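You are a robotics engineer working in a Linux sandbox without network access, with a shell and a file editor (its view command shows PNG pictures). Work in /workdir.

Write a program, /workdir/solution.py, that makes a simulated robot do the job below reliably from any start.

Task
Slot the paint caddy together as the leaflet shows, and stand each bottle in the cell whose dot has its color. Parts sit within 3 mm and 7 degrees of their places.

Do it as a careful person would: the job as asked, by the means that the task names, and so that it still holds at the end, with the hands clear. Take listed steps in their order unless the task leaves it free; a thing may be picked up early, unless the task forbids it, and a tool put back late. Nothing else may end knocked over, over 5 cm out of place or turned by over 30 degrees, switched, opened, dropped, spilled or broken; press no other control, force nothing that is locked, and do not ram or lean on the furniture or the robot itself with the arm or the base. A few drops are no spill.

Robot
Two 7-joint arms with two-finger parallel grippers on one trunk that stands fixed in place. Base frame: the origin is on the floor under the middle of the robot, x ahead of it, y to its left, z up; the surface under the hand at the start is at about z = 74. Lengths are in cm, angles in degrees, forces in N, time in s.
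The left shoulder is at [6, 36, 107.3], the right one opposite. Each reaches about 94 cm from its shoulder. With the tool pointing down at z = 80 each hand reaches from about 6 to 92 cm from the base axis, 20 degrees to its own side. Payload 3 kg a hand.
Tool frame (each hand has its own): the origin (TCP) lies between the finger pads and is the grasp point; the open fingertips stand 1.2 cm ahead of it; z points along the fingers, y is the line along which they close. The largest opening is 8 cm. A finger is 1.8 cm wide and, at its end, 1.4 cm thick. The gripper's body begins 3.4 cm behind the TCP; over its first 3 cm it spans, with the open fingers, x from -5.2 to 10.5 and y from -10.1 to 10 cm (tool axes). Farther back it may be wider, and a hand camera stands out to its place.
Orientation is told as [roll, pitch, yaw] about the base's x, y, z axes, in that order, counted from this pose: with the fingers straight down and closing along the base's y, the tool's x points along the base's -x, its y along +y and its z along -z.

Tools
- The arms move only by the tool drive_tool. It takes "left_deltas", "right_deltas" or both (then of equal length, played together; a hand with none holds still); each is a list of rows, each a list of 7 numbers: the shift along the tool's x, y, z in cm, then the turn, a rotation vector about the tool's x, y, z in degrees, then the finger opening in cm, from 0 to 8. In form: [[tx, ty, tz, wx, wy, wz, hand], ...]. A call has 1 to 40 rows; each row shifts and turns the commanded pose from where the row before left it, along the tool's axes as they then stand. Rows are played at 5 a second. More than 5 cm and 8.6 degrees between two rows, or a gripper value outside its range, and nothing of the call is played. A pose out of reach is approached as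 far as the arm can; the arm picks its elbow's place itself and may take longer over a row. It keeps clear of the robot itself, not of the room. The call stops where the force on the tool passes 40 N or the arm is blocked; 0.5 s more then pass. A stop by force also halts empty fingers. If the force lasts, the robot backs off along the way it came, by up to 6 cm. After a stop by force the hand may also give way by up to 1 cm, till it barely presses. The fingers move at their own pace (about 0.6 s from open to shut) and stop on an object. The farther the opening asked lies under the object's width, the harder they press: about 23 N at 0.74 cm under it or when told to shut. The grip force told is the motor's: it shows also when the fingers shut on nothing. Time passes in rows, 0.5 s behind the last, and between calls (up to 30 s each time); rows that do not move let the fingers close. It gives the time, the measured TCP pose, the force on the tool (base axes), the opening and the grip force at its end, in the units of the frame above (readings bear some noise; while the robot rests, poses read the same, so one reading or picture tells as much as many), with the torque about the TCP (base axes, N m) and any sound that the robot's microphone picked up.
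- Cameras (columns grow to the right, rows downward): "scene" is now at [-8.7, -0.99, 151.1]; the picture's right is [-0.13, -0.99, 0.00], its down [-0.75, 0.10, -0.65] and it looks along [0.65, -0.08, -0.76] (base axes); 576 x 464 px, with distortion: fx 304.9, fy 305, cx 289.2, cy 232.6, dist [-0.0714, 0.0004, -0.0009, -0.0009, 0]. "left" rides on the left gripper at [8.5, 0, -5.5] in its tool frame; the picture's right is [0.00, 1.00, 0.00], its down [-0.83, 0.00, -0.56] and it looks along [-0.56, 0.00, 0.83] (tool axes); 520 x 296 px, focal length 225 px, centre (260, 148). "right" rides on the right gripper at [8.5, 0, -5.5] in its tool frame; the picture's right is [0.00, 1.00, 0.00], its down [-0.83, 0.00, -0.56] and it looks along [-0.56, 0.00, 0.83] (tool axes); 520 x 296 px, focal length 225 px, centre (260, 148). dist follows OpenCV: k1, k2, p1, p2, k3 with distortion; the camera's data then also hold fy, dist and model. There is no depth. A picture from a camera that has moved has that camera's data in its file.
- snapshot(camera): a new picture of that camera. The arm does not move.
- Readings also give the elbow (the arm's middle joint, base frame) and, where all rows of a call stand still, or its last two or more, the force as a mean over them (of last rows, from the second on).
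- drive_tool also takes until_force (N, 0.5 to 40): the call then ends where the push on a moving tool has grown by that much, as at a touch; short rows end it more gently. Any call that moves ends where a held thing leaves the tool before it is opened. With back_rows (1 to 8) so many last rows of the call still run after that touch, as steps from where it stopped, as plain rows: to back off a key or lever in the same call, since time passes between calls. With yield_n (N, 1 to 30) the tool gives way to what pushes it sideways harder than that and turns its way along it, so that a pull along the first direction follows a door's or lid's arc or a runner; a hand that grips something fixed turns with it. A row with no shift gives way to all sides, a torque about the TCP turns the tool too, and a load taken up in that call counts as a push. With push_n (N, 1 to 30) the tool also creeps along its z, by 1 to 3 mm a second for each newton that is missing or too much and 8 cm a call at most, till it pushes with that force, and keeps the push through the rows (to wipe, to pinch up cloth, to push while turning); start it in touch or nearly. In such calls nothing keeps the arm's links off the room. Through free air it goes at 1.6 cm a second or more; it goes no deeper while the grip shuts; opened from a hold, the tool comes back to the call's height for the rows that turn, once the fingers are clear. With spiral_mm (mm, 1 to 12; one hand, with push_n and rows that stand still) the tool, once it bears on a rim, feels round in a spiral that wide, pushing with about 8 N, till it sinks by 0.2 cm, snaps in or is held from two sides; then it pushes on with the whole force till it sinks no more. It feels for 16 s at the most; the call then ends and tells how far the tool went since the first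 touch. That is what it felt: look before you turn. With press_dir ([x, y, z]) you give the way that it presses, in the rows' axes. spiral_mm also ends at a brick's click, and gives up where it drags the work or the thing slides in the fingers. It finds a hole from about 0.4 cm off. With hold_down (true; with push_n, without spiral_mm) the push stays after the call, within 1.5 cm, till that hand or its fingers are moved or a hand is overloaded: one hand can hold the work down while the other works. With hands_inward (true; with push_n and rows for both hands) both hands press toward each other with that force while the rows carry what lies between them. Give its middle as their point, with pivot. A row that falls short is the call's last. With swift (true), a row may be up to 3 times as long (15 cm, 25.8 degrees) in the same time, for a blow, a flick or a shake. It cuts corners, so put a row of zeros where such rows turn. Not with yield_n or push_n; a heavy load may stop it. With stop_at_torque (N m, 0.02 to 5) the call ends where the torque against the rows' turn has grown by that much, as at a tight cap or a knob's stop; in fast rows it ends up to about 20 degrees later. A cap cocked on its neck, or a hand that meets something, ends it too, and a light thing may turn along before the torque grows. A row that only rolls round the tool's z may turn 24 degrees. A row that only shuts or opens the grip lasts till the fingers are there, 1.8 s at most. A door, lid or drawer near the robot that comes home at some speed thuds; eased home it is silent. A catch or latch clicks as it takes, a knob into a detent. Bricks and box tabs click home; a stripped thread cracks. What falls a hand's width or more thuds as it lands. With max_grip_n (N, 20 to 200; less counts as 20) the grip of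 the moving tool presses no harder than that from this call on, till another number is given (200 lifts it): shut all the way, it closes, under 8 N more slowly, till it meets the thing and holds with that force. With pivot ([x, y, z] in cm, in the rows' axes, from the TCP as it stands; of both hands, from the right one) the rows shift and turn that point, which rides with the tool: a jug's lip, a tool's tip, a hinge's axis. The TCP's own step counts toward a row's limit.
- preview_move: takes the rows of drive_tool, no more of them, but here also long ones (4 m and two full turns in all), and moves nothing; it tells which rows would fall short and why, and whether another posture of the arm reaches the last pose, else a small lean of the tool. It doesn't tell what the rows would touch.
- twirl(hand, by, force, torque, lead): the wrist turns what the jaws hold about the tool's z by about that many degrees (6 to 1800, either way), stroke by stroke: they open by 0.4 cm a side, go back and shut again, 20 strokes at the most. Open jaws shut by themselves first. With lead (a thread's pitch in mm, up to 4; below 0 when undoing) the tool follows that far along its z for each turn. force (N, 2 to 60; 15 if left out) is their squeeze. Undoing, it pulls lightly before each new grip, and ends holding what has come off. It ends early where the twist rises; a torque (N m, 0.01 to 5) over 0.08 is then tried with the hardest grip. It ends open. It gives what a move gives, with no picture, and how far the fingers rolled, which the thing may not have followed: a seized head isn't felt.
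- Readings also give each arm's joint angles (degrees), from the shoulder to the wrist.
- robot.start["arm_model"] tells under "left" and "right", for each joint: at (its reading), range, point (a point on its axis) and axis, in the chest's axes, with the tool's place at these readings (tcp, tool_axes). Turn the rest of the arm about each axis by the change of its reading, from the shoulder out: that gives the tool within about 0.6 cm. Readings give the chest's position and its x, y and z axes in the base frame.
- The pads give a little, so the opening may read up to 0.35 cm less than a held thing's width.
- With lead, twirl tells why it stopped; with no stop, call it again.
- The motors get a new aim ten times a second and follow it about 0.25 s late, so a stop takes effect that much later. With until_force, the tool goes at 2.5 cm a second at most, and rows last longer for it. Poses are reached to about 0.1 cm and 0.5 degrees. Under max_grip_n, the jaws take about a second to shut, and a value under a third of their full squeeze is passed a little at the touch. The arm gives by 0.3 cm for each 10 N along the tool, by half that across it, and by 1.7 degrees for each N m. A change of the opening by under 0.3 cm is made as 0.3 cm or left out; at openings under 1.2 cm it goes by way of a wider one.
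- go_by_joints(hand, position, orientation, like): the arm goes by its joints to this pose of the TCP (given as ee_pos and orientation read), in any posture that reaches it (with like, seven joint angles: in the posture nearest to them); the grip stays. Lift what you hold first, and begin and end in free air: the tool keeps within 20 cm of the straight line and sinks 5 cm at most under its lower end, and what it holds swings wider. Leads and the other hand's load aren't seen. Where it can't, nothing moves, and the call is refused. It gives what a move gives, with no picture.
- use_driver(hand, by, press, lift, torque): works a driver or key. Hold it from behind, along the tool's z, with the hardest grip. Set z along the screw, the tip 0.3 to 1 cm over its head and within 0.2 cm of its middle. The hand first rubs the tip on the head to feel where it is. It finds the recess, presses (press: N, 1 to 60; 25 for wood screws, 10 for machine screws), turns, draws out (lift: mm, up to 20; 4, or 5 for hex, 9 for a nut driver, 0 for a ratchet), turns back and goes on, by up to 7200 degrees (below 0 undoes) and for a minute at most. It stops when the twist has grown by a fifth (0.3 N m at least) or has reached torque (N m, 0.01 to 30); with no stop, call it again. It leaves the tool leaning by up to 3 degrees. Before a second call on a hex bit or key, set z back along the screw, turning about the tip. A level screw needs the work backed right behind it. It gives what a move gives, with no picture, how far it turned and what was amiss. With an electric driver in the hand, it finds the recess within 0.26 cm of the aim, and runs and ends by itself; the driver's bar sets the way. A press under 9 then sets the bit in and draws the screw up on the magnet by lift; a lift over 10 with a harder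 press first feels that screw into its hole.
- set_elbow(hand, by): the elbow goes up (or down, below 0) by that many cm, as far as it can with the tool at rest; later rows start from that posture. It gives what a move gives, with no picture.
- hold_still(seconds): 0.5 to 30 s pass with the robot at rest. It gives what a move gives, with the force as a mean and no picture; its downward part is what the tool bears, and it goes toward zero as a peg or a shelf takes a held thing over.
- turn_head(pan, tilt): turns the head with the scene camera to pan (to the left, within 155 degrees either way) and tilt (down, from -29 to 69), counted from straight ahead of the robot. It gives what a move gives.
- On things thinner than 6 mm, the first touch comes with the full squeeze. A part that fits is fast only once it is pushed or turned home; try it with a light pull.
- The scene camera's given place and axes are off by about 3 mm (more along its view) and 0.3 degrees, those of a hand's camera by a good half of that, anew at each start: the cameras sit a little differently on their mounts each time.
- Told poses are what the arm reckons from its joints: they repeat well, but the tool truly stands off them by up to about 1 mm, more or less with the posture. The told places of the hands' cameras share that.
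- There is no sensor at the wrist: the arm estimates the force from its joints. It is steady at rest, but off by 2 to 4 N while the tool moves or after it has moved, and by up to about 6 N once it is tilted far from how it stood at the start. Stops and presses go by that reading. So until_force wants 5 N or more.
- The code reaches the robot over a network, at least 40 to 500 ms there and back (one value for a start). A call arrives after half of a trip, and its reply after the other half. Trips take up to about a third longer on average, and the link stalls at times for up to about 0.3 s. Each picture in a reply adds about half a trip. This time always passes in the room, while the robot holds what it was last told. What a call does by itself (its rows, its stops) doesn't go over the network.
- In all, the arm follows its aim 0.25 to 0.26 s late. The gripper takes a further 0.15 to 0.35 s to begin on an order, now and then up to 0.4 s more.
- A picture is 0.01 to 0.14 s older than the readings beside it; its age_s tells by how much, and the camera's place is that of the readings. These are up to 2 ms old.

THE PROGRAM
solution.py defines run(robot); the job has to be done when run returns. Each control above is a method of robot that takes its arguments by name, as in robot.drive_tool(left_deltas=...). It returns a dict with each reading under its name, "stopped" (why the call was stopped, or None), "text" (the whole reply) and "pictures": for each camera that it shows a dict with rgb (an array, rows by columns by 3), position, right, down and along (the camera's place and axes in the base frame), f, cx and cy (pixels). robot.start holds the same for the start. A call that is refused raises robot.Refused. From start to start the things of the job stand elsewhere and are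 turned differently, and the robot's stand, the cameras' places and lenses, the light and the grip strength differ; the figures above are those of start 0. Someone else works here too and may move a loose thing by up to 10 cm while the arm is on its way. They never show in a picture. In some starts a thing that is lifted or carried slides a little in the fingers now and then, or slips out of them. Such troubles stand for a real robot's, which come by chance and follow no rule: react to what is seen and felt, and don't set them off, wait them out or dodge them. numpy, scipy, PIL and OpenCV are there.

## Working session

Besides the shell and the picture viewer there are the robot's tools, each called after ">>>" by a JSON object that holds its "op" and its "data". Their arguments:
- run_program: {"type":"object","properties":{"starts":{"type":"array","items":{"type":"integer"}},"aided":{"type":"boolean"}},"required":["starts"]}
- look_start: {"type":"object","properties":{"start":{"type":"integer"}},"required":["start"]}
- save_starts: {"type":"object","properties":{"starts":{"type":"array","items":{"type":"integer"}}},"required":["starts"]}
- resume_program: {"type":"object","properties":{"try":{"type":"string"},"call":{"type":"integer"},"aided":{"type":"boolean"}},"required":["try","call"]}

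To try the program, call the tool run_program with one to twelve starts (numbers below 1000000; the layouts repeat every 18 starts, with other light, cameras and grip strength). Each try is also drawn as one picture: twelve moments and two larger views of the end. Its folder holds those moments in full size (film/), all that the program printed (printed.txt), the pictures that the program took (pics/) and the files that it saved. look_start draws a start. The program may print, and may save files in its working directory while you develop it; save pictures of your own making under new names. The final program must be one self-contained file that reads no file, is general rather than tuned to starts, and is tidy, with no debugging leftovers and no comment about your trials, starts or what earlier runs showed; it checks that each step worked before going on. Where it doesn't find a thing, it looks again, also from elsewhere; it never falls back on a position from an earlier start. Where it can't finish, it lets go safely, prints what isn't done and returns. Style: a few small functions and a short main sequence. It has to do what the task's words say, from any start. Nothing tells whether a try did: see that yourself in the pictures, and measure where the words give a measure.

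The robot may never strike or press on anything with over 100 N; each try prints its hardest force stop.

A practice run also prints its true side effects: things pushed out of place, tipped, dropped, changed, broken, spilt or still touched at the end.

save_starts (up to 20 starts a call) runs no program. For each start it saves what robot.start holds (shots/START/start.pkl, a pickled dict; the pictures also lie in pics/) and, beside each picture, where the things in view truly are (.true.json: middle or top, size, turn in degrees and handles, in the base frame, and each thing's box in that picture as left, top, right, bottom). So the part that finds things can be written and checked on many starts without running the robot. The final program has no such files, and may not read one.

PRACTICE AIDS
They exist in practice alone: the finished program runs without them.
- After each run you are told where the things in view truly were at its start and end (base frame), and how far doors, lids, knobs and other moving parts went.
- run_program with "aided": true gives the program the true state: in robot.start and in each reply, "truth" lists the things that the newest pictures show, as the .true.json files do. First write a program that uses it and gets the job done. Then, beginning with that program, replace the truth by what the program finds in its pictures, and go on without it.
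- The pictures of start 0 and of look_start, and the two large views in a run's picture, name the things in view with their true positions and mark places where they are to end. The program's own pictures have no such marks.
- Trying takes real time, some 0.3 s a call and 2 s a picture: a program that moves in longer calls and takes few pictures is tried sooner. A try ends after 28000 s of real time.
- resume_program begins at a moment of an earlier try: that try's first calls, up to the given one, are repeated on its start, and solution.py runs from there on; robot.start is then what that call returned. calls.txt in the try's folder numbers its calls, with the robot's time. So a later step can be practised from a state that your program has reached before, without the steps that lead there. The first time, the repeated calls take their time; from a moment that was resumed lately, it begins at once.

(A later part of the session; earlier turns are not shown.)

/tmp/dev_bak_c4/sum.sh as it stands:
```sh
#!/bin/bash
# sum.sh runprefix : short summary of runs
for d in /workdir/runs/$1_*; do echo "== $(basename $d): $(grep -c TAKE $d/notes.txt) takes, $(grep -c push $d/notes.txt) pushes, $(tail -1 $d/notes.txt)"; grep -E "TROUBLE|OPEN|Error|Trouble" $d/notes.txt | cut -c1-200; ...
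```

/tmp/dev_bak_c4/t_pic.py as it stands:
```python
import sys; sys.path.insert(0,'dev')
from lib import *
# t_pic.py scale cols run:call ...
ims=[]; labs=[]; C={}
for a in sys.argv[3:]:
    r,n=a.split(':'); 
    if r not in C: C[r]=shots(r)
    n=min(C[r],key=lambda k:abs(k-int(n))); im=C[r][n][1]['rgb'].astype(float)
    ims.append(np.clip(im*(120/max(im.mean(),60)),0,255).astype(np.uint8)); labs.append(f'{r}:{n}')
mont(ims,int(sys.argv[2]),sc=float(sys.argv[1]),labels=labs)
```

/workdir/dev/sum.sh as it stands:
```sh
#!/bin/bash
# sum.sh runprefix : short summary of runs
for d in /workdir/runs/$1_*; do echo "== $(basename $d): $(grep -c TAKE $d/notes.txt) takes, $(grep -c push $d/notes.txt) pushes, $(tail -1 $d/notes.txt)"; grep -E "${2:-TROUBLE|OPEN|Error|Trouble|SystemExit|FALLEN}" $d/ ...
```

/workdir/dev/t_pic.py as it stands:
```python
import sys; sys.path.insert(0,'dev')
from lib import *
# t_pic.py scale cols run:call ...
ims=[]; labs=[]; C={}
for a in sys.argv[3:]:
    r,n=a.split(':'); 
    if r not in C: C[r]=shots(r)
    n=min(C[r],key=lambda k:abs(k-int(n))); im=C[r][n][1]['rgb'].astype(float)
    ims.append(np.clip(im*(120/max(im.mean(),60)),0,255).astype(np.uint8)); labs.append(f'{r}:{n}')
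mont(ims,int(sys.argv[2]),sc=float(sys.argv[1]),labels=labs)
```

>>> {"op": "run_program", "data": {"starts": [127,128,129,132,133,134,135,136], "aided": true}}

```text
start 127: the program ran to its end; ended at 813 s after 371 calls; force stops 0; side effects: none; picture: runs/026_start127/film.png
truly, at the start (base frame, cm): short caddy divider middle [61.7, 13.5, 77.7], turned 0.0 degrees; short caddy divider middle [76.7, 13.5, 77.7], turned 0.0 degrees; short caddy divider middle [61.7, 18.0, 77.7], turned 0.0 degrees; short caddy divider middle [76.7, 18.0, 77.7], turned 0.0 degrees; short caddy divider middle [61.7, 22.5, 77.7], turned 0.0 degrees; short caddy divider middle [76.7, 22.5, 77.7], turned 0.0 degrees; long caddy side middle [69.9, 27.0, 77.3], turned 0.0 degrees; long caddy side middle [69.9, 31.5, 77.3], turned 0.0 degrees; caddy handle panel middle [82.4, -8.0, 82.2], turned -90.0 degrees; sealed red acrylic bottle middle [63.1, -36.4, 79.9], turned -140.0 degrees; sealed orange acrylic bottle middle [59.4, -24.0, 79.9], turned -86.0 degrees; sealed yellow acrylic bottle middle [61.6, -51.6, 75.7], turned -179.0 degrees; sealed green acrylic bottle middle [55.6, -38.8, 79.9], turned -178.0 degrees; sealed teal acrylic bottle middle [53.1, -24.5, 79.9], turned 75.0 degrees; sealed blue acrylic bottle middle [83.8, -32.7, 79.9], turned -166.0 degrees; sealed purple acrylic bottle middle [84.1, -26.7, 79.9], turned 97.0 degrees
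truly, at the end (base frame, cm): short caddy divider middle [69.5, -11.7, 78.3], turned 0.0 degrees; short caddy divider middle [69.5, -16.1, 78.3], turned 0.0 degrees; short caddy divider middle [69.5, -2.9, 78.3], turned 0.0 degrees; short caddy divider middle [69.5, -7.3, 78.3], turned 0.0 degrees; short caddy divider middle [69.4, 5.9, 78.3], turned 0.0 degrees; short caddy divider middle [69.4, 1.5, 78.3], turned 0.0 degrees; long caddy side middle [73.9, -5.0, 78.7], turned -90.0 degrees; long caddy side middle [65.1, -5.1, 78.7], turned -90.0 degrees; caddy handle panel middle [69.5, -5.1, 83.6], turned -90.0 degrees; sealed red acrylic bottle middle [63.1, -36.4, 79.9], turned -140.0 degrees; sealed orange acrylic bottle middle [59.4, -24.0, 79.9], turned -86.0 degrees; sealed yellow acrylic bottle middle [61.6, -51.6, 75.7], turned -179.0 degrees; sealed green acrylic bottle middle [55.6, -38.8, 79.9], turned -178.0 degrees; sealed teal acrylic bottle middle [53.1, -24.5, 79.9], turned 75.0 degrees; sealed blue acrylic bottle middle [83.8, -32.7, 79.9], turned -166.0 degrees; sealed purple acrylic bottle middle [84.1, -26.7, 79.9], turned 97.0 degrees

start 128: the program ran to its end; ended at 1269 s after 628 calls; force stops 0; side effects: none; picture: runs/026_start128/film.png
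truly, at the start (base frame, cm): short caddy divider middle [51.7, 13.5, 77.7], turned 0.0 degrees; short caddy divider middle [66.7, 13.5, 77.7], turned 0.0 degrees; short caddy divider middle [51.7, 18.0, 77.7], turned 0.0 degrees; short caddy divider middle [66.7, 18.0, 77.7], turned 0.0 degrees; short caddy divider middle [51.7, 22.5, 77.7], turned 0.0 degrees; short caddy divider middle [66.7, 22.5, 77.7], turned 0.0 degrees; long caddy side middle [59.9, 27.0, 77.3], turned 0.0 degrees; long caddy side middle [59.9, 31.5, 77.3], turned 0.0 degrees; caddy handle panel middle [72.4, -8.0, 82.2], turned -90.0 degrees; sealed red acrylic bottle middle [43.2, -3.7, 79.9], turned 123.0 degrees; sealed orange acrylic bottle middle [53.2, -23.9, 79.9], turned 124.0 degrees; sealed yellow acrylic bottle middle [58.0, -52.4, 79.0], turned 38.0 degrees; sealed green acrylic bottle middle [62.0, -52.6, 75.7], turned 180.0 degrees; sealed teal acrylic bottle middle [81.1, -33.6, 75.7], turned 90.0 degrees; sealed blue acrylic bottle middle [48.5, -10.9, 79.9], turned 11.0 degrees; sealed purple acrylic bottle middle [47.6, -31.2, 79.9], turned 85.0 degrees
truly, at the end (base frame, cm): short caddy divider middle [59.4, -11.6, 78.3], turned 180.0 degrees; short caddy divider middle [59.4, -16.0, 78.3], turned 0.0 degrees; short caddy divider middle [59.4, -2.8, 78.3], turned 0.0 degrees; short caddy divider middle [59.4, -7.2, 78.3], turned 0.0 degrees; short caddy divider middle [59.4, 6.0, 78.3], turned 0.0 degrees; short caddy divider middle [59.4, 1.6, 78.3], turned 0.0 degrees; long caddy side middle [63.8, -5.0, 78.7], turned 90.0 degrees; long caddy side middle [55.0, -5.0, 78.7], turned -90.0 degrees; caddy handle panel middle [59.4, -5.0, 83.6], turned -90.0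 degrees; sealed red acrylic bottle middle [43.2, -3.7, 79.9], turned 123.0 degrees; sealed orange acrylic bottle middle [53.2, -23.9, 79.9], turned 124.0 degrees; sealed green acrylic bottle middle [62.0, -52.6, 75.7], turned 180.0 degrees; sealed teal acrylic bottle middle [81.1, -33.6, 75.7], turned 90.0 degrees; sealed blue acrylic bottle middle [48.5, -10.9, 79.9], turned 11.0 degrees; sealed purple acrylic bottle middle [47.6, -31.2, 79.9], turned 85.0 degrees; sealed pink acrylic bottle middle [56.5, -32.6, 79.9], turned -122.0 degrees

start 129: the program ran to its end; ended at 684 s after 330 calls; force stops 0; side effects: none; picture: runs/026_start129/film.png
truly, at the start (base frame, cm): short caddy divider middle [61.7, 8.5, 77.7], turned 0.0 degrees; short caddy divider middle [76.7, 8.5, 77.7], turned 0.0 degrees; short caddy divider middle [61.7, 13.0, 77.7], turned 0.0 degrees; short caddy divider middle [76.7, 13.0, 77.7], turned 0.0 degrees; short caddy divider middle [61.7, 17.5, 77.7], turned 0.0 degrees; short caddy divider middle [76.7, 17.5, 77.7], turned 0.0 degrees; long caddy side middle [69.9, 22.0, 77.3], turned 0.0 degrees; long caddy side middle [69.9, 26.5, 77.3], turned 0.0 degrees; caddy handle panel middle [82.4, -13.0, 82.2], turned -90.0 degrees; sealed red acrylic bottle middle [55.9, -28.8, 79.9], turned -66.0 degrees; sealed orange acrylic bottle middle [58.4, -22.5, 79.9], turned 30.0 degrees; sealed yellow acrylic bottle middle [81.5, -45.6, 79.9], turned -132.0 degrees; sealed green acrylic bottle middle [68.3, -54.1, 79.0], turned -95.0 degrees; sealed teal acrylic bottle middle [80.4, -39.2, 79.9], turned -96.0 degrees; sealed blue acrylic bottle middle [80.9, -30.6, 79.9], turned 52.0 degrees; sealed purple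 acrylic bottle middle [72.9, -40.3, 79.9], turned 29.0 degrees
truly, at the end (base frame, cm): short caddy divider middle [69.4, -16.6, 78.3], turned -180.0 degrees; short caddy divider middle [69.4, -21.0, 78.3], turned -180.0 degrees; short caddy divider middle [69.3, -7.8, 78.3], turned 0.0 degrees; short caddy divider middle [69.3, -12.2, 78.3], turned 0.0 degrees; short caddy divider middle [69.3, 1.0, 78.3], turned 0.0 degrees; short caddy divider middle [69.3, -3.4, 78.3], turned 0.0 degrees; long caddy side middle [73.8, -10.0, 78.7], turned -90.0 degrees; long caddy side middle [65.0, -10.1, 78.7], turned -90.0 degrees; caddy handle panel middle [69.4, -10.0, 83.6], turned -90.0 degrees; sealed red acrylic bottle middle [55.9, -28.8, 79.9], turned -66.0 degrees; sealed orange acrylic bottle middle [58.4, -22.5, 79.9], turned 30.0 degrees; sealed yellow acrylic bottle middle [81.5, -45.6, 79.9], turned -132.0 degrees; sealed green acrylic bottle middle [68.3, -54.1, 79.0], turned -95.0 degrees; sealed teal acrylic bottle middle [80.4, -39.2, 79.9], turned -96.0 degrees; sealed blue acrylic bottle middle [80.9, -30.6, 79.9], turned 52.0 degrees; sealed purple acrylic bottle middle [72.9, -40.3, 79.9], turned 29.0 degrees

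start 132: the program ran to its end; ended at 717 s after 334 calls; force stops 0; side effects: none; picture: runs/026_start132/film.png
truly, at the start (base frame, cm): short caddy divider middle [51.7, 8.5, 77.7], turned 0.0 degrees; short caddy divider middle [66.7, 8.5, 77.7], turned 0.0 degrees; short caddy divider middle [51.7, 13.0, 77.7], turned 0.0 degrees; short caddy divider middle [66.7, 13.0, 77.7], turned 0.0 degrees; short caddy divider middle [51.7, 17.5, 77.7], turned 0.0 degrees; short caddy divider middle [66.7, 17.5, 77.7], turned 0.0 degrees; long caddy side middle [59.9, 22.0, 77.3], turned 0.0 degrees; long caddy side middle [59.9, 26.5, 77.3], turned 0.0 degrees; caddy handle panel middle [72.4, -13.0, 82.2], turned -90.0 degrees; sealed red acrylic bottle middle [47.2, -39.2, 79.9], turned -167.0 degrees; sealed orange acrylic bottle middle [49.4, -29.0, 79.9], turned -86.0 degrees; sealed yellow acrylic bottle middle [49.3, -56.2, 79.0], turned -54.0 degrees; sealed green acrylic bottle middle [77.1, -43.3, 79.0], turned 168.0 degrees; sealed teal acrylic bottle middle [58.2, -42.5, 79.9], turned 75.0 degrees; sealed blue acrylic bottle middle [71.9, -34.0, 79.9], turned -170.0 degrees; sealed purple acrylic bottle middle [63.4, -36.2, 79.9], turned -51.0 degrees
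truly, at the end (base frame, cm): short caddy divider middle [59.3, -16.7, 78.3], turned 0.0 degrees; short caddy divider middle [59.3, -21.1, 78.3], turned 0.0 degrees; short caddy divider middle [59.4, -7.9, 78.3], turned 180.0 degrees; short caddy divider middle [59.3, -12.3, 78.3], turned 0.0 degrees; short caddy divider middle [59.4, -3.5, 78.3], turned 180.0 degrees; short caddy divider middle [59.4, 0.9, 78.3], turned 0.0 degrees; long caddy side middle [63.8, -10.1, 78.7], turned -90.0 degrees; long caddy side middle [54.9, -10.1, 78.7], turned -90.0 degrees; caddy handle panel middle [59.3, -10.1, 83.6], turned -90.0 degrees; sealed red acrylic bottle middle [47.2, -39.2, 79.9], turned -167.0 degrees; sealed orange acrylic bottle middle [49.4, -29.0, 79.9], turned -86.0 degrees; sealed yellow acrylic bottle middle [49.3, -56.2, 79.0], turned -54.0 degrees; sealed green acrylic bottle middle [77.1, -43.3, 79.0], turned 168.0 degrees; sealed teal acrylic bottle middle [58.2, -42.5, 79.9], turned 75.0 degrees; sealed blue acrylic bottle middle [71.9, -34.0, 79.9], turned -170.0 degrees; sealed purple acrylic bottle middle [63.4, -36.2, 79.9], turned -51.0 degrees

start 133: the program ran to its end; ended at 1239 s after 538 calls; force stops 0; side effects: caddy red is still touched; picture: runs/026_start133/film.png
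truly, at the start (base frame, cm): short caddy divider middle [66.7, 13.5, 77.7], turned 0.0 degrees; short caddy divider middle [81.7, 13.5, 77.7], turned 0.0 degrees; short caddy divider middle [66.7, 18.0, 77.7], turned 0.0 degrees; short caddy divider middle [81.7, 18.0, 77.7], turned 0.0 degrees; short caddy divider middle [66.7, 22.5, 77.7], turned 0.0 degrees; short caddy divider middle [81.7, 22.5, 77.7], turned 0.0 degrees; long caddy side middle [74.9, 27.0, 77.3], turned 0.0 degrees; long caddy side middle [74.9, 31.5, 77.3], turned 0.0 degrees; caddy handle panel middle [87.4, -8.0, 82.2], turned -90.0 degrees; sealed red acrylic bottle middle [58.5, -1.2, 79.9], turned -16.0 degrees; sealed orange acrylic bottle middle [69.1, -29.3, 79.9], turned 126.0 degrees; sealed yellow acrylic bottle middle [76.1, -52.1, 75.7], turned -177.0 degrees; sealed green acrylic bottle middle [65.8, -43.5, 79.9], turned 86.0 degrees; sealed teal acrylic bottle middle [87.9, -26.5, 79.9], turned -11.0 degrees; sealed blue acrylic bottle middle [63.9, -16.0, 79.9], turned -163.0 degrees; sealed purple acrylic bottle middle [80.8, -22.7, 79.9], turned -59.0 degrees
truly, at the end (base frame, cm): short caddy divider middle [74.4, -11.6, 78.3], turned 0.0 degrees; short caddy divider middle [74.4, -16.0, 78.3], turned 0.0 degrees; short caddy divider middle [74.4, -2.8, 78.3], turned -180.0 degrees; short caddy divider middle [74.4, -7.2, 78.3], turned 0.0 degrees; short caddy divider middle [74.4, 6.0, 78.3], turned 0.0 degrees; short caddy divider middle [74.4, 1.6, 78.3], turned 0.0 degrees; long caddy side middle [78.8, -4.9, 78.7], turned -90.0 degrees; long caddy side middle [70.0, -4.9, 78.7], turned -90.0 degrees; caddy handle panel middle [74.4, -5.0, 83.6], turned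 -90.0 degrees; sealed red acrylic bottle middle [17.7, -0.6, 9.6], turned -35.0 degrees; sealed orange acrylic bottle middle [69.1, -29.3, 79.9], turned 126.0 degrees; sealed yellow acrylic bottle middle [76.1, -52.1, 75.7], turned -177.0 degrees; sealed green acrylic bottle middle [65.8, -43.5, 79.9], turned 86.0 degrees; sealed teal acrylic bottle middle [87.9, -26.5, 79.9], turned -11.0 degrees; sealed blue acrylic bottle middle [82.5, -37.0, 79.9], turned 137.0 degrees; sealed purple acrylic bottle middle [80.8, -22.7, 79.9], turned -59.0 degrees

start 134: the program ran to its end; ended at 769 s after 349 calls; force stops 0; side effects: none; picture: runs/026_start134/film.png
truly, at the start (base frame, cm): short caddy divider middle [51.7, 13.5, 77.7], turned 0.0 degrees; short caddy divider middle [66.7, 13.5, 77.7], turned 0.0 degrees; short caddy divider middle [51.7, 18.0, 77.7], turned 0.0 degrees; short caddy divider middle [66.7, 18.0, 77.7], turned 0.0 degrees; short caddy divider middle [51.7, 22.5, 77.7], turned 0.0 degrees; short caddy divider middle [66.7, 22.5, 77.7], turned 0.0 degrees; long caddy side middle [59.9, 27.0, 77.3], turned 0.0 degrees; long caddy side middle [59.9, 31.5, 77.3], turned 0.0 degrees; caddy handle panel middle [72.4, -8.0, 82.2], turned -90.0 degrees; sealed red acrylic bottle middle [56.7, -34.2, 79.9], turned -179.0 degrees; sealed orange acrylic bottle middle [48.9, -26.8, 79.9], turned 110.0 degrees; sealed yellow acrylic bottle middle [49.1, -52.8, 75.7], turned 177.0 degrees; sealed green acrylic bottle middle [65.2, -44.7, 79.9], turned -30.0 degrees; sealed teal acrylic bottle middle [73.9, -33.0, 79.9], turned 58.0 degrees; sealed blue acrylic bottle middle [70.4, -27.0, 79.9], turned -67.0 degrees;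 sealed purple acrylic bottle middle [66.6, -37.8, 79.9], turned 86.0 degrees
truly, at the end (base frame, cm): short caddy divider middle [59.4, -16.1, 78.3], turned -180.0 degrees; short caddy divider middle [59.4, -11.7, 78.3], turned 0.0 degrees; short caddy divider middle [59.4, -7.3, 78.3], turned 180.0 degrees; short caddy divider middle [59.4, -2.9, 78.3], turned 0.0 degrees; short caddy divider middle [59.4, 1.5, 78.3], turned 0.0 degrees; short caddy divider middle [59.4, 5.9, 78.3], turned 0.0 degrees; long caddy side middle [63.8, -5.1, 78.7], turned 90.0 degrees; long caddy side middle [55.0, -5.1, 78.7], turned -90.0 degrees; caddy handle panel middle [59.5, -5.1, 83.6], turned -90.0 degrees; sealed red acrylic bottle middle [56.7, -34.2, 79.9], turned -179.0 degrees; sealed yellow acrylic bottle middle [49.1, -52.8, 75.7], turned 177.0 degrees; sealed green acrylic bottle middle [65.2, -44.7, 79.9], turned -30.0 degrees; sealed teal acrylic bottle middle [73.9, -33.0, 79.9], turned 58.0 degrees; sealed blue acrylic bottle middle [70.4, -27.0, 79.9], turned -67.0 degrees; sealed purple acrylic bottle middle [66.6, -37.8, 79.9], turned 86.0 degrees; sealed pink acrylic bottle middle [43.0, -52.1, 75.7], turned 0.0 degrees

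start 135: the program ran to its end; ended at 949 s after 455 calls; force stops 0; side effects: none; picture: runs/026_start135/film.png
truly, at the start (base frame, cm): short caddy divider middle [56.7, 13.5, 77.7], turned 0.0 degrees; short caddy divider middle [71.7, 13.5, 77.7], turned 0.0 degrees; short caddy divider middle [56.7, 18.0, 77.7], turned 0.0 degrees; short caddy divider middle [71.7, 18.0, 77.7], turned 0.0 degrees; short caddy divider middle [56.7, 22.5, 77.7], turned 0.0 degrees; short caddy divider middle [71.7, 22.5, 77.7], turned 0.0 degrees; long caddy side middle [64.9, 27.0, 77.3], turned 0.0 degrees; long caddy side middle [64.9, 31.5, 77.3], turned 0.0 degrees; caddy handle panel middle [77.4, -8.0, 82.2], turned -90.0 degrees; sealed red acrylic bottle middle [49.0, -35.1, 79.9], turned -65.0 degrees; sealed orange acrylic bottle middle [54.4, -24.0, 79.9], turned -86.0 degrees; sealed yellow acrylic bottle middle [58.2, -43.1, 79.9], turned -14.0 degrees; sealed green acrylic bottle middle [65.8, -51.0, 79.0], turned -114.0 degrees; sealed teal acrylic bottle middle [78.5, -32.3, 79.9], turned -168.0 degrees; sealed blue acrylic bottle middle [75.5, -25.8, 79.9], turned -29.0 degrees; sealed purple acrylic bottle middle [51.4, -15.6, 79.9], turned -28.0 degrees
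truly, at the end (base frame, cm): short caddy divider middle [64.4, -11.7, 78.3], turned 0.0 degrees; short caddy divider middle [64.4, -16.1, 78.3], turned 0.0 degrees; short caddy divider middle [64.4, -2.9, 78.3], turned 0.0 degrees; short caddy divider middle [64.4, -7.3, 78.3], turned 0.0 degrees; short caddy divider middle [64.4, 5.9, 78.3], turned 0.0 degrees; short caddy divider middle [64.4, 1.5, 78.3], turned 0.0 degrees; long caddy side middle [68.8, -5.1, 78.7], turned 90.0 degrees; long caddy side middle [60.0, -5.1, 78.7], turned -90.0 degrees; caddy handle panel middle [64.4, -5.0, 83.6], turned -90.0 degrees; sealed red acrylic bottle middle [49.0, -35.1, 79.9], turned -65.0 degrees; sealed orange acrylic bottle middle [54.4, -24.0, 79.9], turned -86.0 degrees; sealed yellow acrylic bottle middle [58.2, -43.1, 79.9], turned -14.0 degrees; sealed green acrylic bottle middle [65.8, -51.0, 79.0], turned -114.0 degrees; sealed teal acrylic bottle middle [78.5, -32.3, 79.9], turned -168.0 degrees; sealed blue acrylic bottle middle [75.5, -25.8, 79.9], turned -29.0 degrees; sealed purple acrylic bottle middle [68.4, -39.0, 79.9], turned -57.0 degrees

start 136: the program ran to its end; ended at 1062 s after 488 calls; force stops 0; side effects: none; picture: runs/026_start136/film.png
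truly, at the start (base frame, cm): short caddy divider middle [61.7, 13.5, 77.7], turned 0.0 degrees; short caddy divider middle [76.7, 13.5, 77.7], turned 0.0 degrees; short caddy divider middle [61.7, 18.0, 77.7], turned 0.0 degrees; short caddy divider middle [76.7, 18.0, 77.7], turned 0.0 degrees; short caddy divider middle [61.7, 22.5, 77.7], turned 0.0 degrees; short caddy divider middle [76.7, 22.5, 77.7], turned 0.0 degrees; long caddy side middle [69.9, 27.0, 77.3], turned 0.0 degrees; long caddy side middle [69.9, 31.5, 77.3], turned 0.0 degrees; caddy handle panel middle [82.4, -8.0, 82.2], turned -90.0 degrees; sealed red acrylic bottle middle [55.5, -4.0, 79.9], turned 84.0 degrees; sealed orange acrylic bottle middle [57.6, -29.8, 79.9], turned 100.0 degrees; sealed yellow acrylic bottle middle [84.1, -38.6, 79.9], turned -104.0 degrees; sealed green acrylic bottle middle [64.4, -52.1, 75.7], turned -179.0 degrees; sealed teal acrylic bottle middle [82.4, -33.0, 79.9], turned 23.0 degrees; sealed blue acrylic bottle middle [74.2, -23.6, 79.9], turned 141.0 degrees; sealed purple acrylic bottle middle [73.4, -31.2, 79.9], turned -51.0 degrees
truly, at the end (base frame, cm): short caddy divider middle [69.1, -12.9, 78.3], turned -3.0 degrees; short caddy divider middle [68.8, -17.3, 78.3], turned -3.0 degrees; short caddy divider middle [69.6, -4.1, 78.3], turned 177.0 degrees; short caddy divider middle [69.3, -8.5, 78.3], turned -3.0 degrees; short caddy divider middle [70.0, 4.7, 78.3], turned -3.0 degrees; short caddy divider middle [69.8, 0.3, 78.3], turned -3.0 degrees; long caddy side middle [73.8, -6.6, 78.7], turned -93.0 degrees; long caddy side middle [65.0, -6.1, 78.7], turned -93.0 degrees; caddy handle panel middle [69.5, -6.2, 83.6], turned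 -93.0 degrees; sealed red acrylic bottle middle [55.5, -4.0, 79.9], turned 84.0 degrees; sealed orange acrylic bottle middle [57.6, -29.8, 79.9], turned 100.0 degrees; sealed yellow acrylic bottle middle [84.1, -38.6, 79.9], turned -104.0 degrees; sealed green acrylic bottle middle [64.4, -52.1, 75.7], turned -179.0 degrees; sealed teal acrylic bottle middle [82.4, -33.0, 79.9], turned 23.0 degrees; sealed blue acrylic bottle middle [74.2, -23.6, 79.9], turned 141.0 degrees; sealed purple acrylic bottle middle [73.4, -31.2, 79.9], turned -51.0 degrees
```

```bash
cd /workdir; bash dev/sum.sh 026 "TROUBLE|OPEN|Error|FALLEN|FORCED|DRAG|CLEAR|dragged|HANDLE IN$" 170 | grep -v "handle slipped"
```

```text
== 026_start127: 13 takes, 9 pushes, [371 812] wall 649 cpu 117
[269 567] FORCED DROP 0.8832165231557738 [69.58, -9.57, 97.43]
[303 640] TAKE handle FALLEN [ 1.01 -0.01  9.68] left cost 6.7 grip [  0.   0.  14.   0. -12.   0.] 0.6 pick [-12.   0.   0. -90.] put [  0. -12.   0.   0.] 74.9
[371 812] HANDLE IN
== 026_start128: 17 takes, 11 pushes, [628 1269] wall 972 cpu 173
[152 318] TROUBLE the divider slipped out of the fingers
[185 372] TAKE divider FALLEN [ 6.11 16.89  0.35] left cost 5.0 grip [  5.   1.   3.   0. 127. 127.] 5.6 pick [ -1.   0.   0. -45.] put [ -46.   14.    0. -160.] 87.4
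[288 610] TROUBLE the divider slipped out of the fingers
[322 670] TAKE divider FALLEN [-4.31 13.06  2.74] left cost 2.8 grip [ 0.  0.  5.  0. -0.  0.] 0.6 pick [ -0.   0.   0. -82.] put [-0. -0.  0. -0.] 74.9
[474 963] FORCED DROP 0.6317690693911631 [60.26, -5.33, 97.55]
[507 1027] TAKE handle FALLEN [ 5.52 -1.38 12.07] right cost 3.5 grip [  0.   0.  14.   0. -12.   0.] 0.6 pick [12.  0. -0. 90.] put [12.  0. -0. 90.] 74.9
[628 1269] HANDLE IN
== 026_start129: 11 takes, 9 pushes, [330 684] wall 552 cpu 94
[230 461] FORCED DROP 0.8607154962665087 [69.18, -14.58, 97.52]
[263 529] TAKE handle FALLEN [ 1.81 -0.45 12.1 ] right cost 6.4 grip [  0.   0.  14.   0. -24.   0.] 0.6 pick [24.  0. -0. 90.] put [24. -0.  0. 90.] 74.9
[330 684] HANDLE IN
== 026_start132: 11 takes, 9 pushes, [334 717] wall 564 cpu 72
[236 495] FORCED DROP 0.8446210058004864 [59.44, -10.04, 97.6]
[269 564] TAKE handle FALLEN [ 1.63 -0.35 12.11] right cost 3.5 grip [  0.   0.  14.   0. -12.   0.] 0.6 pick [12. -0.  0. 90.] put [12.  0. -0. 90.] 74.9
[334 717] HANDLE IN
== 026_start133: 15 takes, 9 pushes, [538 1238] wall 1204 cpu 428
[96 216] TROUBLE the divider slipped out of the fingers
[306 626] FORCED DROP 0.8235056879060072 [74.59, -9.62, 97.22]
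[403 874] TAKE handle FALLEN [-13.37  -0.25  -0.6 ] left cost 6.1 grip [ -2.   1.  14. -96.   0.   0.] 1.5999999999999996 pick [  0.  -2.   0. -90.] put [-48.  14.   0. -
[452 992] TAKE handle FALLEN [-13.5   -0.18  -0.62] right cost 6.5 grip [  2.   1.  14.   0. 134. 120.] 1.5999999999999996 pick [ 0. -2.  0. 89.] put [48. 14. -0. 16.] 84
[538 1238] HANDLE IN
== 026_start134: 11 takes, 9 pushes, [349 768] wall 617 cpu 79
[228 489] FORCED DROP 3 [68.93, -7.12, 97.36]
[261 557] TAKE handle FALLEN [18.92 -2.87  4.27] right cost 7.0 grip [ -2.   1.  14. -90.  -0.   0.] 1.5999999999999996 pick [  0. -31.   0.  90.] put [ 46.  14.  -0. 148
[349 768] HANDLE IN
== 026_start135: 15 takes, 9 pushes, [455 948] wall 684 cpu 88
[81 180] TROUBLE something is in the way where the bottle should stand
[248 482] TROUBLE the side slipped out of the fingers
[281 540] TAKE side FALLEN [ 1.23 18.27  0.4 ] right cost 6.2 grip [ -9.   1.   2.   0. 127. 127.] 4.8 pick [  0.   0.  -0. 149.] put [ 46.  14.  -0. -20.] 90.4
[402 835] FORCED DROP 8 [69.56, -6.3, 97.47]
[455 948] HANDLE IN
== 026_start136: 13 takes, 10 pushes, [488 1062] wall 849 cpu 144
[231 462] FORCED DROP 12 [70.93, -9.99, 97.44]
[265 530] TAKE handle FALLEN [15.36 -1.43  0.47] right cost 14.4 grip [ -11.    1.    2. -102.    0.    0.] 4.8 pick [-0.  8.  0. 90.] put [ 51.  13.  -0. 147.] 93.0
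[286 602] TROUBLE the fingers did not close on the handle
[343 708] TAKE handle FALLEN [15.06  0.28  0.51] right cost 15.6 grip [-11.   1.   2.   0. 140. 113.] 4.8 pick [  0.   7.  -0. -88.] put [ 52.  13.  -0. -21.] 93.1
[361 779] TROUBLE the fingers did not close on the handle
[401 857] TAKE handle FALLEN [ 1.85 15.52  3.35] left cost 4.6 grip [-11.   0.   2.   0. 127. 127.] 4.8 pick [-28.   2.   0. -46.] put [ -46.   14.    0. -148.] 86.9
[488 1062] HANDLE IN
```

```bash
cd /workdir; awk -F'[[ ]' '$2>=60 && $2<=90' runs/026_start135/notes.txt | cut -c1-200; awk '$1>=76 && $1<=82' runs/026_start135/moves.txt | cut -c1-250; awk -F'[[ ]' '$2>=265 && $2<=375' runs/026_start136/notes.txt | grep -v "accept\|paints\|loose\|find_caddy\|seats" | cut -c1-200;  awk '$1>=276 && $1<=290' runs/026_start136/moves.txt | cut -c1-150
```

```text
[62 143]   grip [-0.07  0.02 -0.05  0.13 -0.13 -0.  ] 2.47 err [-0.01 -0.17 -0.01] tilt 0
[65 152]   track [0. 0.] [-0.   -0.01  0.02 -0.05 -0.13 -0.  ] 0.71 0.78 err [-0.07 -0.16  0.04] tilt 1
[67 157]   down 0 True left 0.07
[69 160] TAKE bottle  [ -3.67 -16.57   3.48] right cost 8.1 grip [ 0.  0.  9.  0. -0.  0.] 2.5 pick [ 0. -0.  0. 60.] put [ 0. -0.  0. 60.] 74.9
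[71 164]   seen [-0.12 -0.07  0.22 -0.    0.   -0.  ] 0.52 
[75 170]   grip [-0.08 -0.02 -0.07 -0.05 -0.08  0.  ] 2.47 
[78 175]   track [-0.08  0.  ] [-0.01 -0.02  0.1   0.1  -0.04  0.  ] 0.31 0.38 
[80 179]   down 0 True left 1.45
[81 180] TROUBLE something is in the way where the bottle should stand
[86 187]   track [0.88 0.  ] [-0.02  0.   -0.91 -0.   -0.06 -0.  ] 0.32 0.43 
[88 192]   down 0 True left 0.38
76 172.8 drive r [60.65, -21.71, 86.42] [0.2, -0.1, 60.2] F [-1.1, -0.7, -1.4] w 2.41 44.8 E [ 25 -33 134] q 3 21 12 124 -7 35 -41  
77 175.1 drive r [60.44, -30.98, 88.41] [0.1, -0.3, 59.8] F [-0.8, -0.9, -1.5] w 2.41 44.6 E [ 23 -36 135] q -5 16 10 128 -4 36 -52  
79 176.9 drive r [60.44, -31.03, 87.01] [-0.4, -0.1, 60.3] F [-2.0, -0.5, 0.4] w 2.41 44.5 E [ 24 -36 135] q -5 18 10 128 -6 34 -51  
80 179.0 drive r [60.51, -31.04, 85.72] [-0.4, -0.1, 60.3] F [-0.8, 0.1, 1.1] w 2.41 44.9 E [ 24 -36 134] q -4 20 9 128 -6 32 -51 {'until_force': 6} stopped in row 7 (right hand): the force on the tool changed by as much as was asked; the commanded p
81 180.5 drive r [60.47, -31.02, 87.09] [-0.4, -0.1, 60.3] F [-0.4, -0.9, -1.7] w 2.4 44.4 E [ 24 -36 135] q -5 18 10 128 -6 34 -51  
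82 181.4 drive l [40.97, 40.01, 107.86] [0.1, -0.2, -0.2] F [-0.3, 0.4, 0.6] w 8.0 0.1 E [ -6  35 138] q -5 -36 -2 152 -1 64 -6  
[265 530]   found handle 0.59 [15.56 -1.11  0.52] [ 0.94  0.   -0.34] [0.34 0.   0.94] err [-0.08 -0.05  0.09] tilt 110
[265 530]   caddy [ 0.   -0.    0.12 -0.1  -0.18 -0.01] 0.74 n 12402
[265 530] TAKE handle FALLEN [15.36 -1.43  0.47] right cost 14.4 grip [ -11.    1.    2. -102.    0.    0.] 4.8 pick [-0.  8.  0. 90.] put [ 51.  13.  -0. 147.] 93.0
[270 565]   seen [ 0.04 -0.04  0.13  0.16  0.12  0.17] 0.61 err [ 0.02 -0.   -0.01] tilt 110
[274 573]   grip [-0.01  0.78 -0.19 -0.1  -0.02 -0.04] 4.72 err [-0.01 -0.01  0.  ] tilt 110
[279 586]   PASS [ 0.  0. 14.  0. 24.  0.] [  60.    3.   93.  -61.  -76. -149.] [ -51.   13.    0. -167.] seen [ 0.39 -0.64  0.03 -1.23  0.36 -1.66] 0.15 err [-0.09 -1.57  2.23] tilt 70
[286 602] TROUBLE the fingers did not close on the handle
[297 628]   track [0. 0.] [ 0.    0.07 -0.04 -0.04 -0.04  0.04] 0.05 0.08 err [0.52 0.39 2.42] tilt 116
[299 632]   down 0 True left 1.55
[302 636]   down 0.12 True left 1.64
[305 641]   down -0.12 True left 2.18
[308 645]   down 0.24 True left 1.95
[343 708]   found handle 0.59 [15.6  -0.52  0.54] [ 0.94  0.03 -0.33] [0.33 0.   0.94] err [-0.14  0.03  0.11] tilt 109
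[343 708]   caddy [ 0.01  0.01  0.1   0.14 -0.13  0.04] 0.73 n 12596
[343 708] TAKE handle FALLEN [15.06  0.28  0.51] right cost 15.6 grip [-11.   1.   2.   0. 140. 113.] 4.8 pick [  0.   7.  -0. -88.] put [ 52.  13.  -0. -21.] 93.1
[348 746]   seen [ 0.01 -0.12  0.14 -0.26 -0.08 -0.25] 0.56 err [-0.04  0.04 -0.02] tilt 109
[352 754]   grip [ 0.07  0.91 -0.16 -0.04 -0.12  0.74] 4.7 err [0.04 0.09 0.13] tilt 109
[356 768]   PASS [   0.    0.   14.  -19.    0. -179.] [  61.    2.   93.  -43.  -75. -152.] [-52.  13.   0.  11.] seen [0.07 0.26 0.12 1.52 0.1  0.18] 0.20 
[361 779] TROUBLE the fingers did not close on the handle
276 580.5 drive r [74.73, -7.48, 85.81] [-5.7, -29.7, 122.7] F [0.7, -0.7, 0.2] w 4.69 22.0 E [ 37 -35 118] q -6 58 33 73 3 58 -109  
277 581.6 set_e r [74.75, -7.47, 85.81] [-5.7, -29.7, 122.7] F [-0.2, -0.8, 0.4] w 4.69 22.7 E [ 36 -33 119] q -1 56 26 73 10 59 -112 {'hand': 'right'
278 585.9 drive r [70.19, 1.25, 87.37] [-41.6, -36.0, 161.2] F [-1.0, -1.5, 1.5] w 4.69 22.5 E [ 37 -37 118] q -12 60 46 83 20 47 -146  
280 589.1 drive l [48.04, 36.72, 107.11] [-11.5, -5.5, -39.4] F [0.3, -0.5, 1.3] w 2.62 0.1 E [  3  36 140] q -1 -20 -4 139 12 65 -50  
281 591.6 drive l [56.11, 33.38, 106.18] [-8.8, -26.2, -84.4] F [0.4, -1.2, 1.8] w 2.62 0.0 E [ 13  37 139] q 5 -2 -10 123 27 71 -104  
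282 594.0 drive l [64.15, 29.97, 105.31] [23.5, -36.0, -140.7] F [-0.3, -3.0, 1.8] w 2.62 0.1 E [ 22  37 135] q 1 16 -8 104 41 82 -154  
283 596.2 drive l [69.87, 27.58, 104.64] [49.2, -22.0, -176.5] F [-1.0, -2.6, 3.1] w 2.62 0.3 E [ 28  38 131] q -4 29 -2 88 49 89 -186  
284 598.5 drive l [68.68, 15.57, 101.03] [49.2, -22.0, -176.6] F [-0.3, -2.5, 3.5] w 2.62 0.2 E [ 28  34 131] q 3 28 3 94 52 76 -183  
285 600.7 drive l [67.93, 12.47, 98.6] [49.2, -22.0, -176.6] F [-0.7, -3.8, 3.3] w 2.62 0.2 E [ 29  33 131] q 6 30 3 96 55 73 -184 {'until_force': 10}
286 602.0 drive l [67.93, 12.49, 98.6] [49.2, -22.0, -176.6] F [-0.9, -3.8, 3.1] w 0.0 17.3 E [ 29  33 131] q 6 30 3 96 54 73 -184  
287 603.6 drive l [67.93, 12.49, 98.6] [49.2, -22.0, -176.6] F [-0.9, -3.8, 3.1] w 0.8 0.1 E [ 29  33 131] q 6 30 3 96 54 73 -184  
288 605.2 drive l [66.64, 14.98, 101.36] [49.2, -22.0, -176.6] F [-0.7, -2.7, 3.0] w 0.8 0.1 E [ 27  34 132] q 4 25 2 99 54 75 -184  
289 608.5 drive l [60.48, 20.94, 102.99] [17.5, -36.6, -132.2] F [-0.7, -2.3, 2.1] w 7.99 0.1 E [ 19  35 137] q 8 10 -4 115 43 70 -143  
290 611.0 drive l [53.38, 27.79, 104.8] [-11.1, -23.2, -77.5] F [0.5, -0.9, 2.2] w 7.99 0.2 E [ 11  36 140] q 7 -7 -5 130 27 65 -92  
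```

```bash
cd /workdir; python3 dev/t_pic.py 1.2 2 026_start136:274 026_start136:279 026_start136:352 026_start136:356; grep -h "PASS" runs/02[3-6]_*/notes.txt | sed 's/.*seen//' | cut -c1-110
```

```text
 [-0.   -0.01  0.01  0.01 -0.08  0.08] 0.64 err [ 0.04 -0.03  0.05] tilt 53
 [ 0.03  0.03 -0.03  0.31 -0.02  0.21] 0.54 err [ 0.03 -0.15  0.06] tilt 42
 [ 0.05 -0.05 -0.01 -0.25  0.08  0.16] 0.70 err [ 0.08 -0.03  0.2 ] tilt 66
 [-0.04  0.12 -0.04  0.82 -0.14 -0.68] 0.59 err [-0.09 -0.03 -0.01] tilt 54
 [ 0.08 -0.03  0.01  0.   -0.09  0.28] 0.68 err [ 0.04 -0.03  0.02] tilt 54
 [ 0.01 -0.02 -0.01 -0.32  0.01  0.03] 0.67 err [ 0.04 -0.08  0.09] tilt 53
 [-0.    0.   -0.01  0.03 -0.03 -0.04] 0.62 err [-0.12 -0.02  0.08] tilt 42
 [-0.   -0.01  0.01 -0.08 -0.06 -0.06] 0.57 err [ 0.06 -0.08  0.05] tilt 56
 [-0.   -0.18  0.01  0.04  0.04  0.16] 0.63 err [0.03 0.05 0.06] tilt 48
 [-0.    0.01  0.    0.32  0.01  0.09] 0.68 err [ 0.01 -0.06  0.06] tilt 53
 [ 0.1  -0.01  0.02  0.1   0.1   0.4 ] 0.66 err [ 0.02 -0.02 -0.  ] tilt 48
 [ 0.   -0.13 -0.01 -0.73 -0.11  0.3 ] 0.61 err [ 0.22 -0.58  0.13] tilt 76
 [ 0.01 -0.04  0.    0.4   0.04  0.28] 0.66 err [0.13 0.17 0.37] tilt 60
 [-0.02 -0.24 -0.02 -0.02  0.06  1.33] 0.64 err [0.08 0.17 0.3 ] tilt 60
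 [ 0.1  -0.05 -0.03 -0.09  0.19  0.05] 0.55 err [-0.07  0.06  0.01] tilt 42
 [-0.02 -0.01 -0.    0.12  0.29  0.14] 0.63 err [-0.    0.17  0.04] tilt 53
 [-0.05 -0.01  0.01  0.09 -0.11 -0.24] 0.60 err [-0.04  0.05  0.05] tilt 53
 [ 0.06 -1.    0.01 -4.61 -1.17 -0.6 ] 0.58 err [-0.1  -0.3   0.08] tilt 42
 [ 0.1  -0.27 -0.   -2.07  0.33  2.88] 0.57 err [ 0.07 -0.19  0.14] tilt 61
 [ 0.08 -0.2   0.14 -0.59 -0.6  -1.68] 0.46 err [ 0.12 -0.4   0.5 ] tilt 53
 [ 0.39 -0.64  0.03 -1.23  0.36 -1.66] 0.15 err [-0.09 -1.57  2.23] tilt 70
 [0.07 0.26 0.12 1.52 0.1  0.18] 0.20 
 [ 0.14  0.02 -0.01  0.72  0.6  -1.61] 0.14 err [ 0.01 -0.08  0.4 ] tilt 62
```

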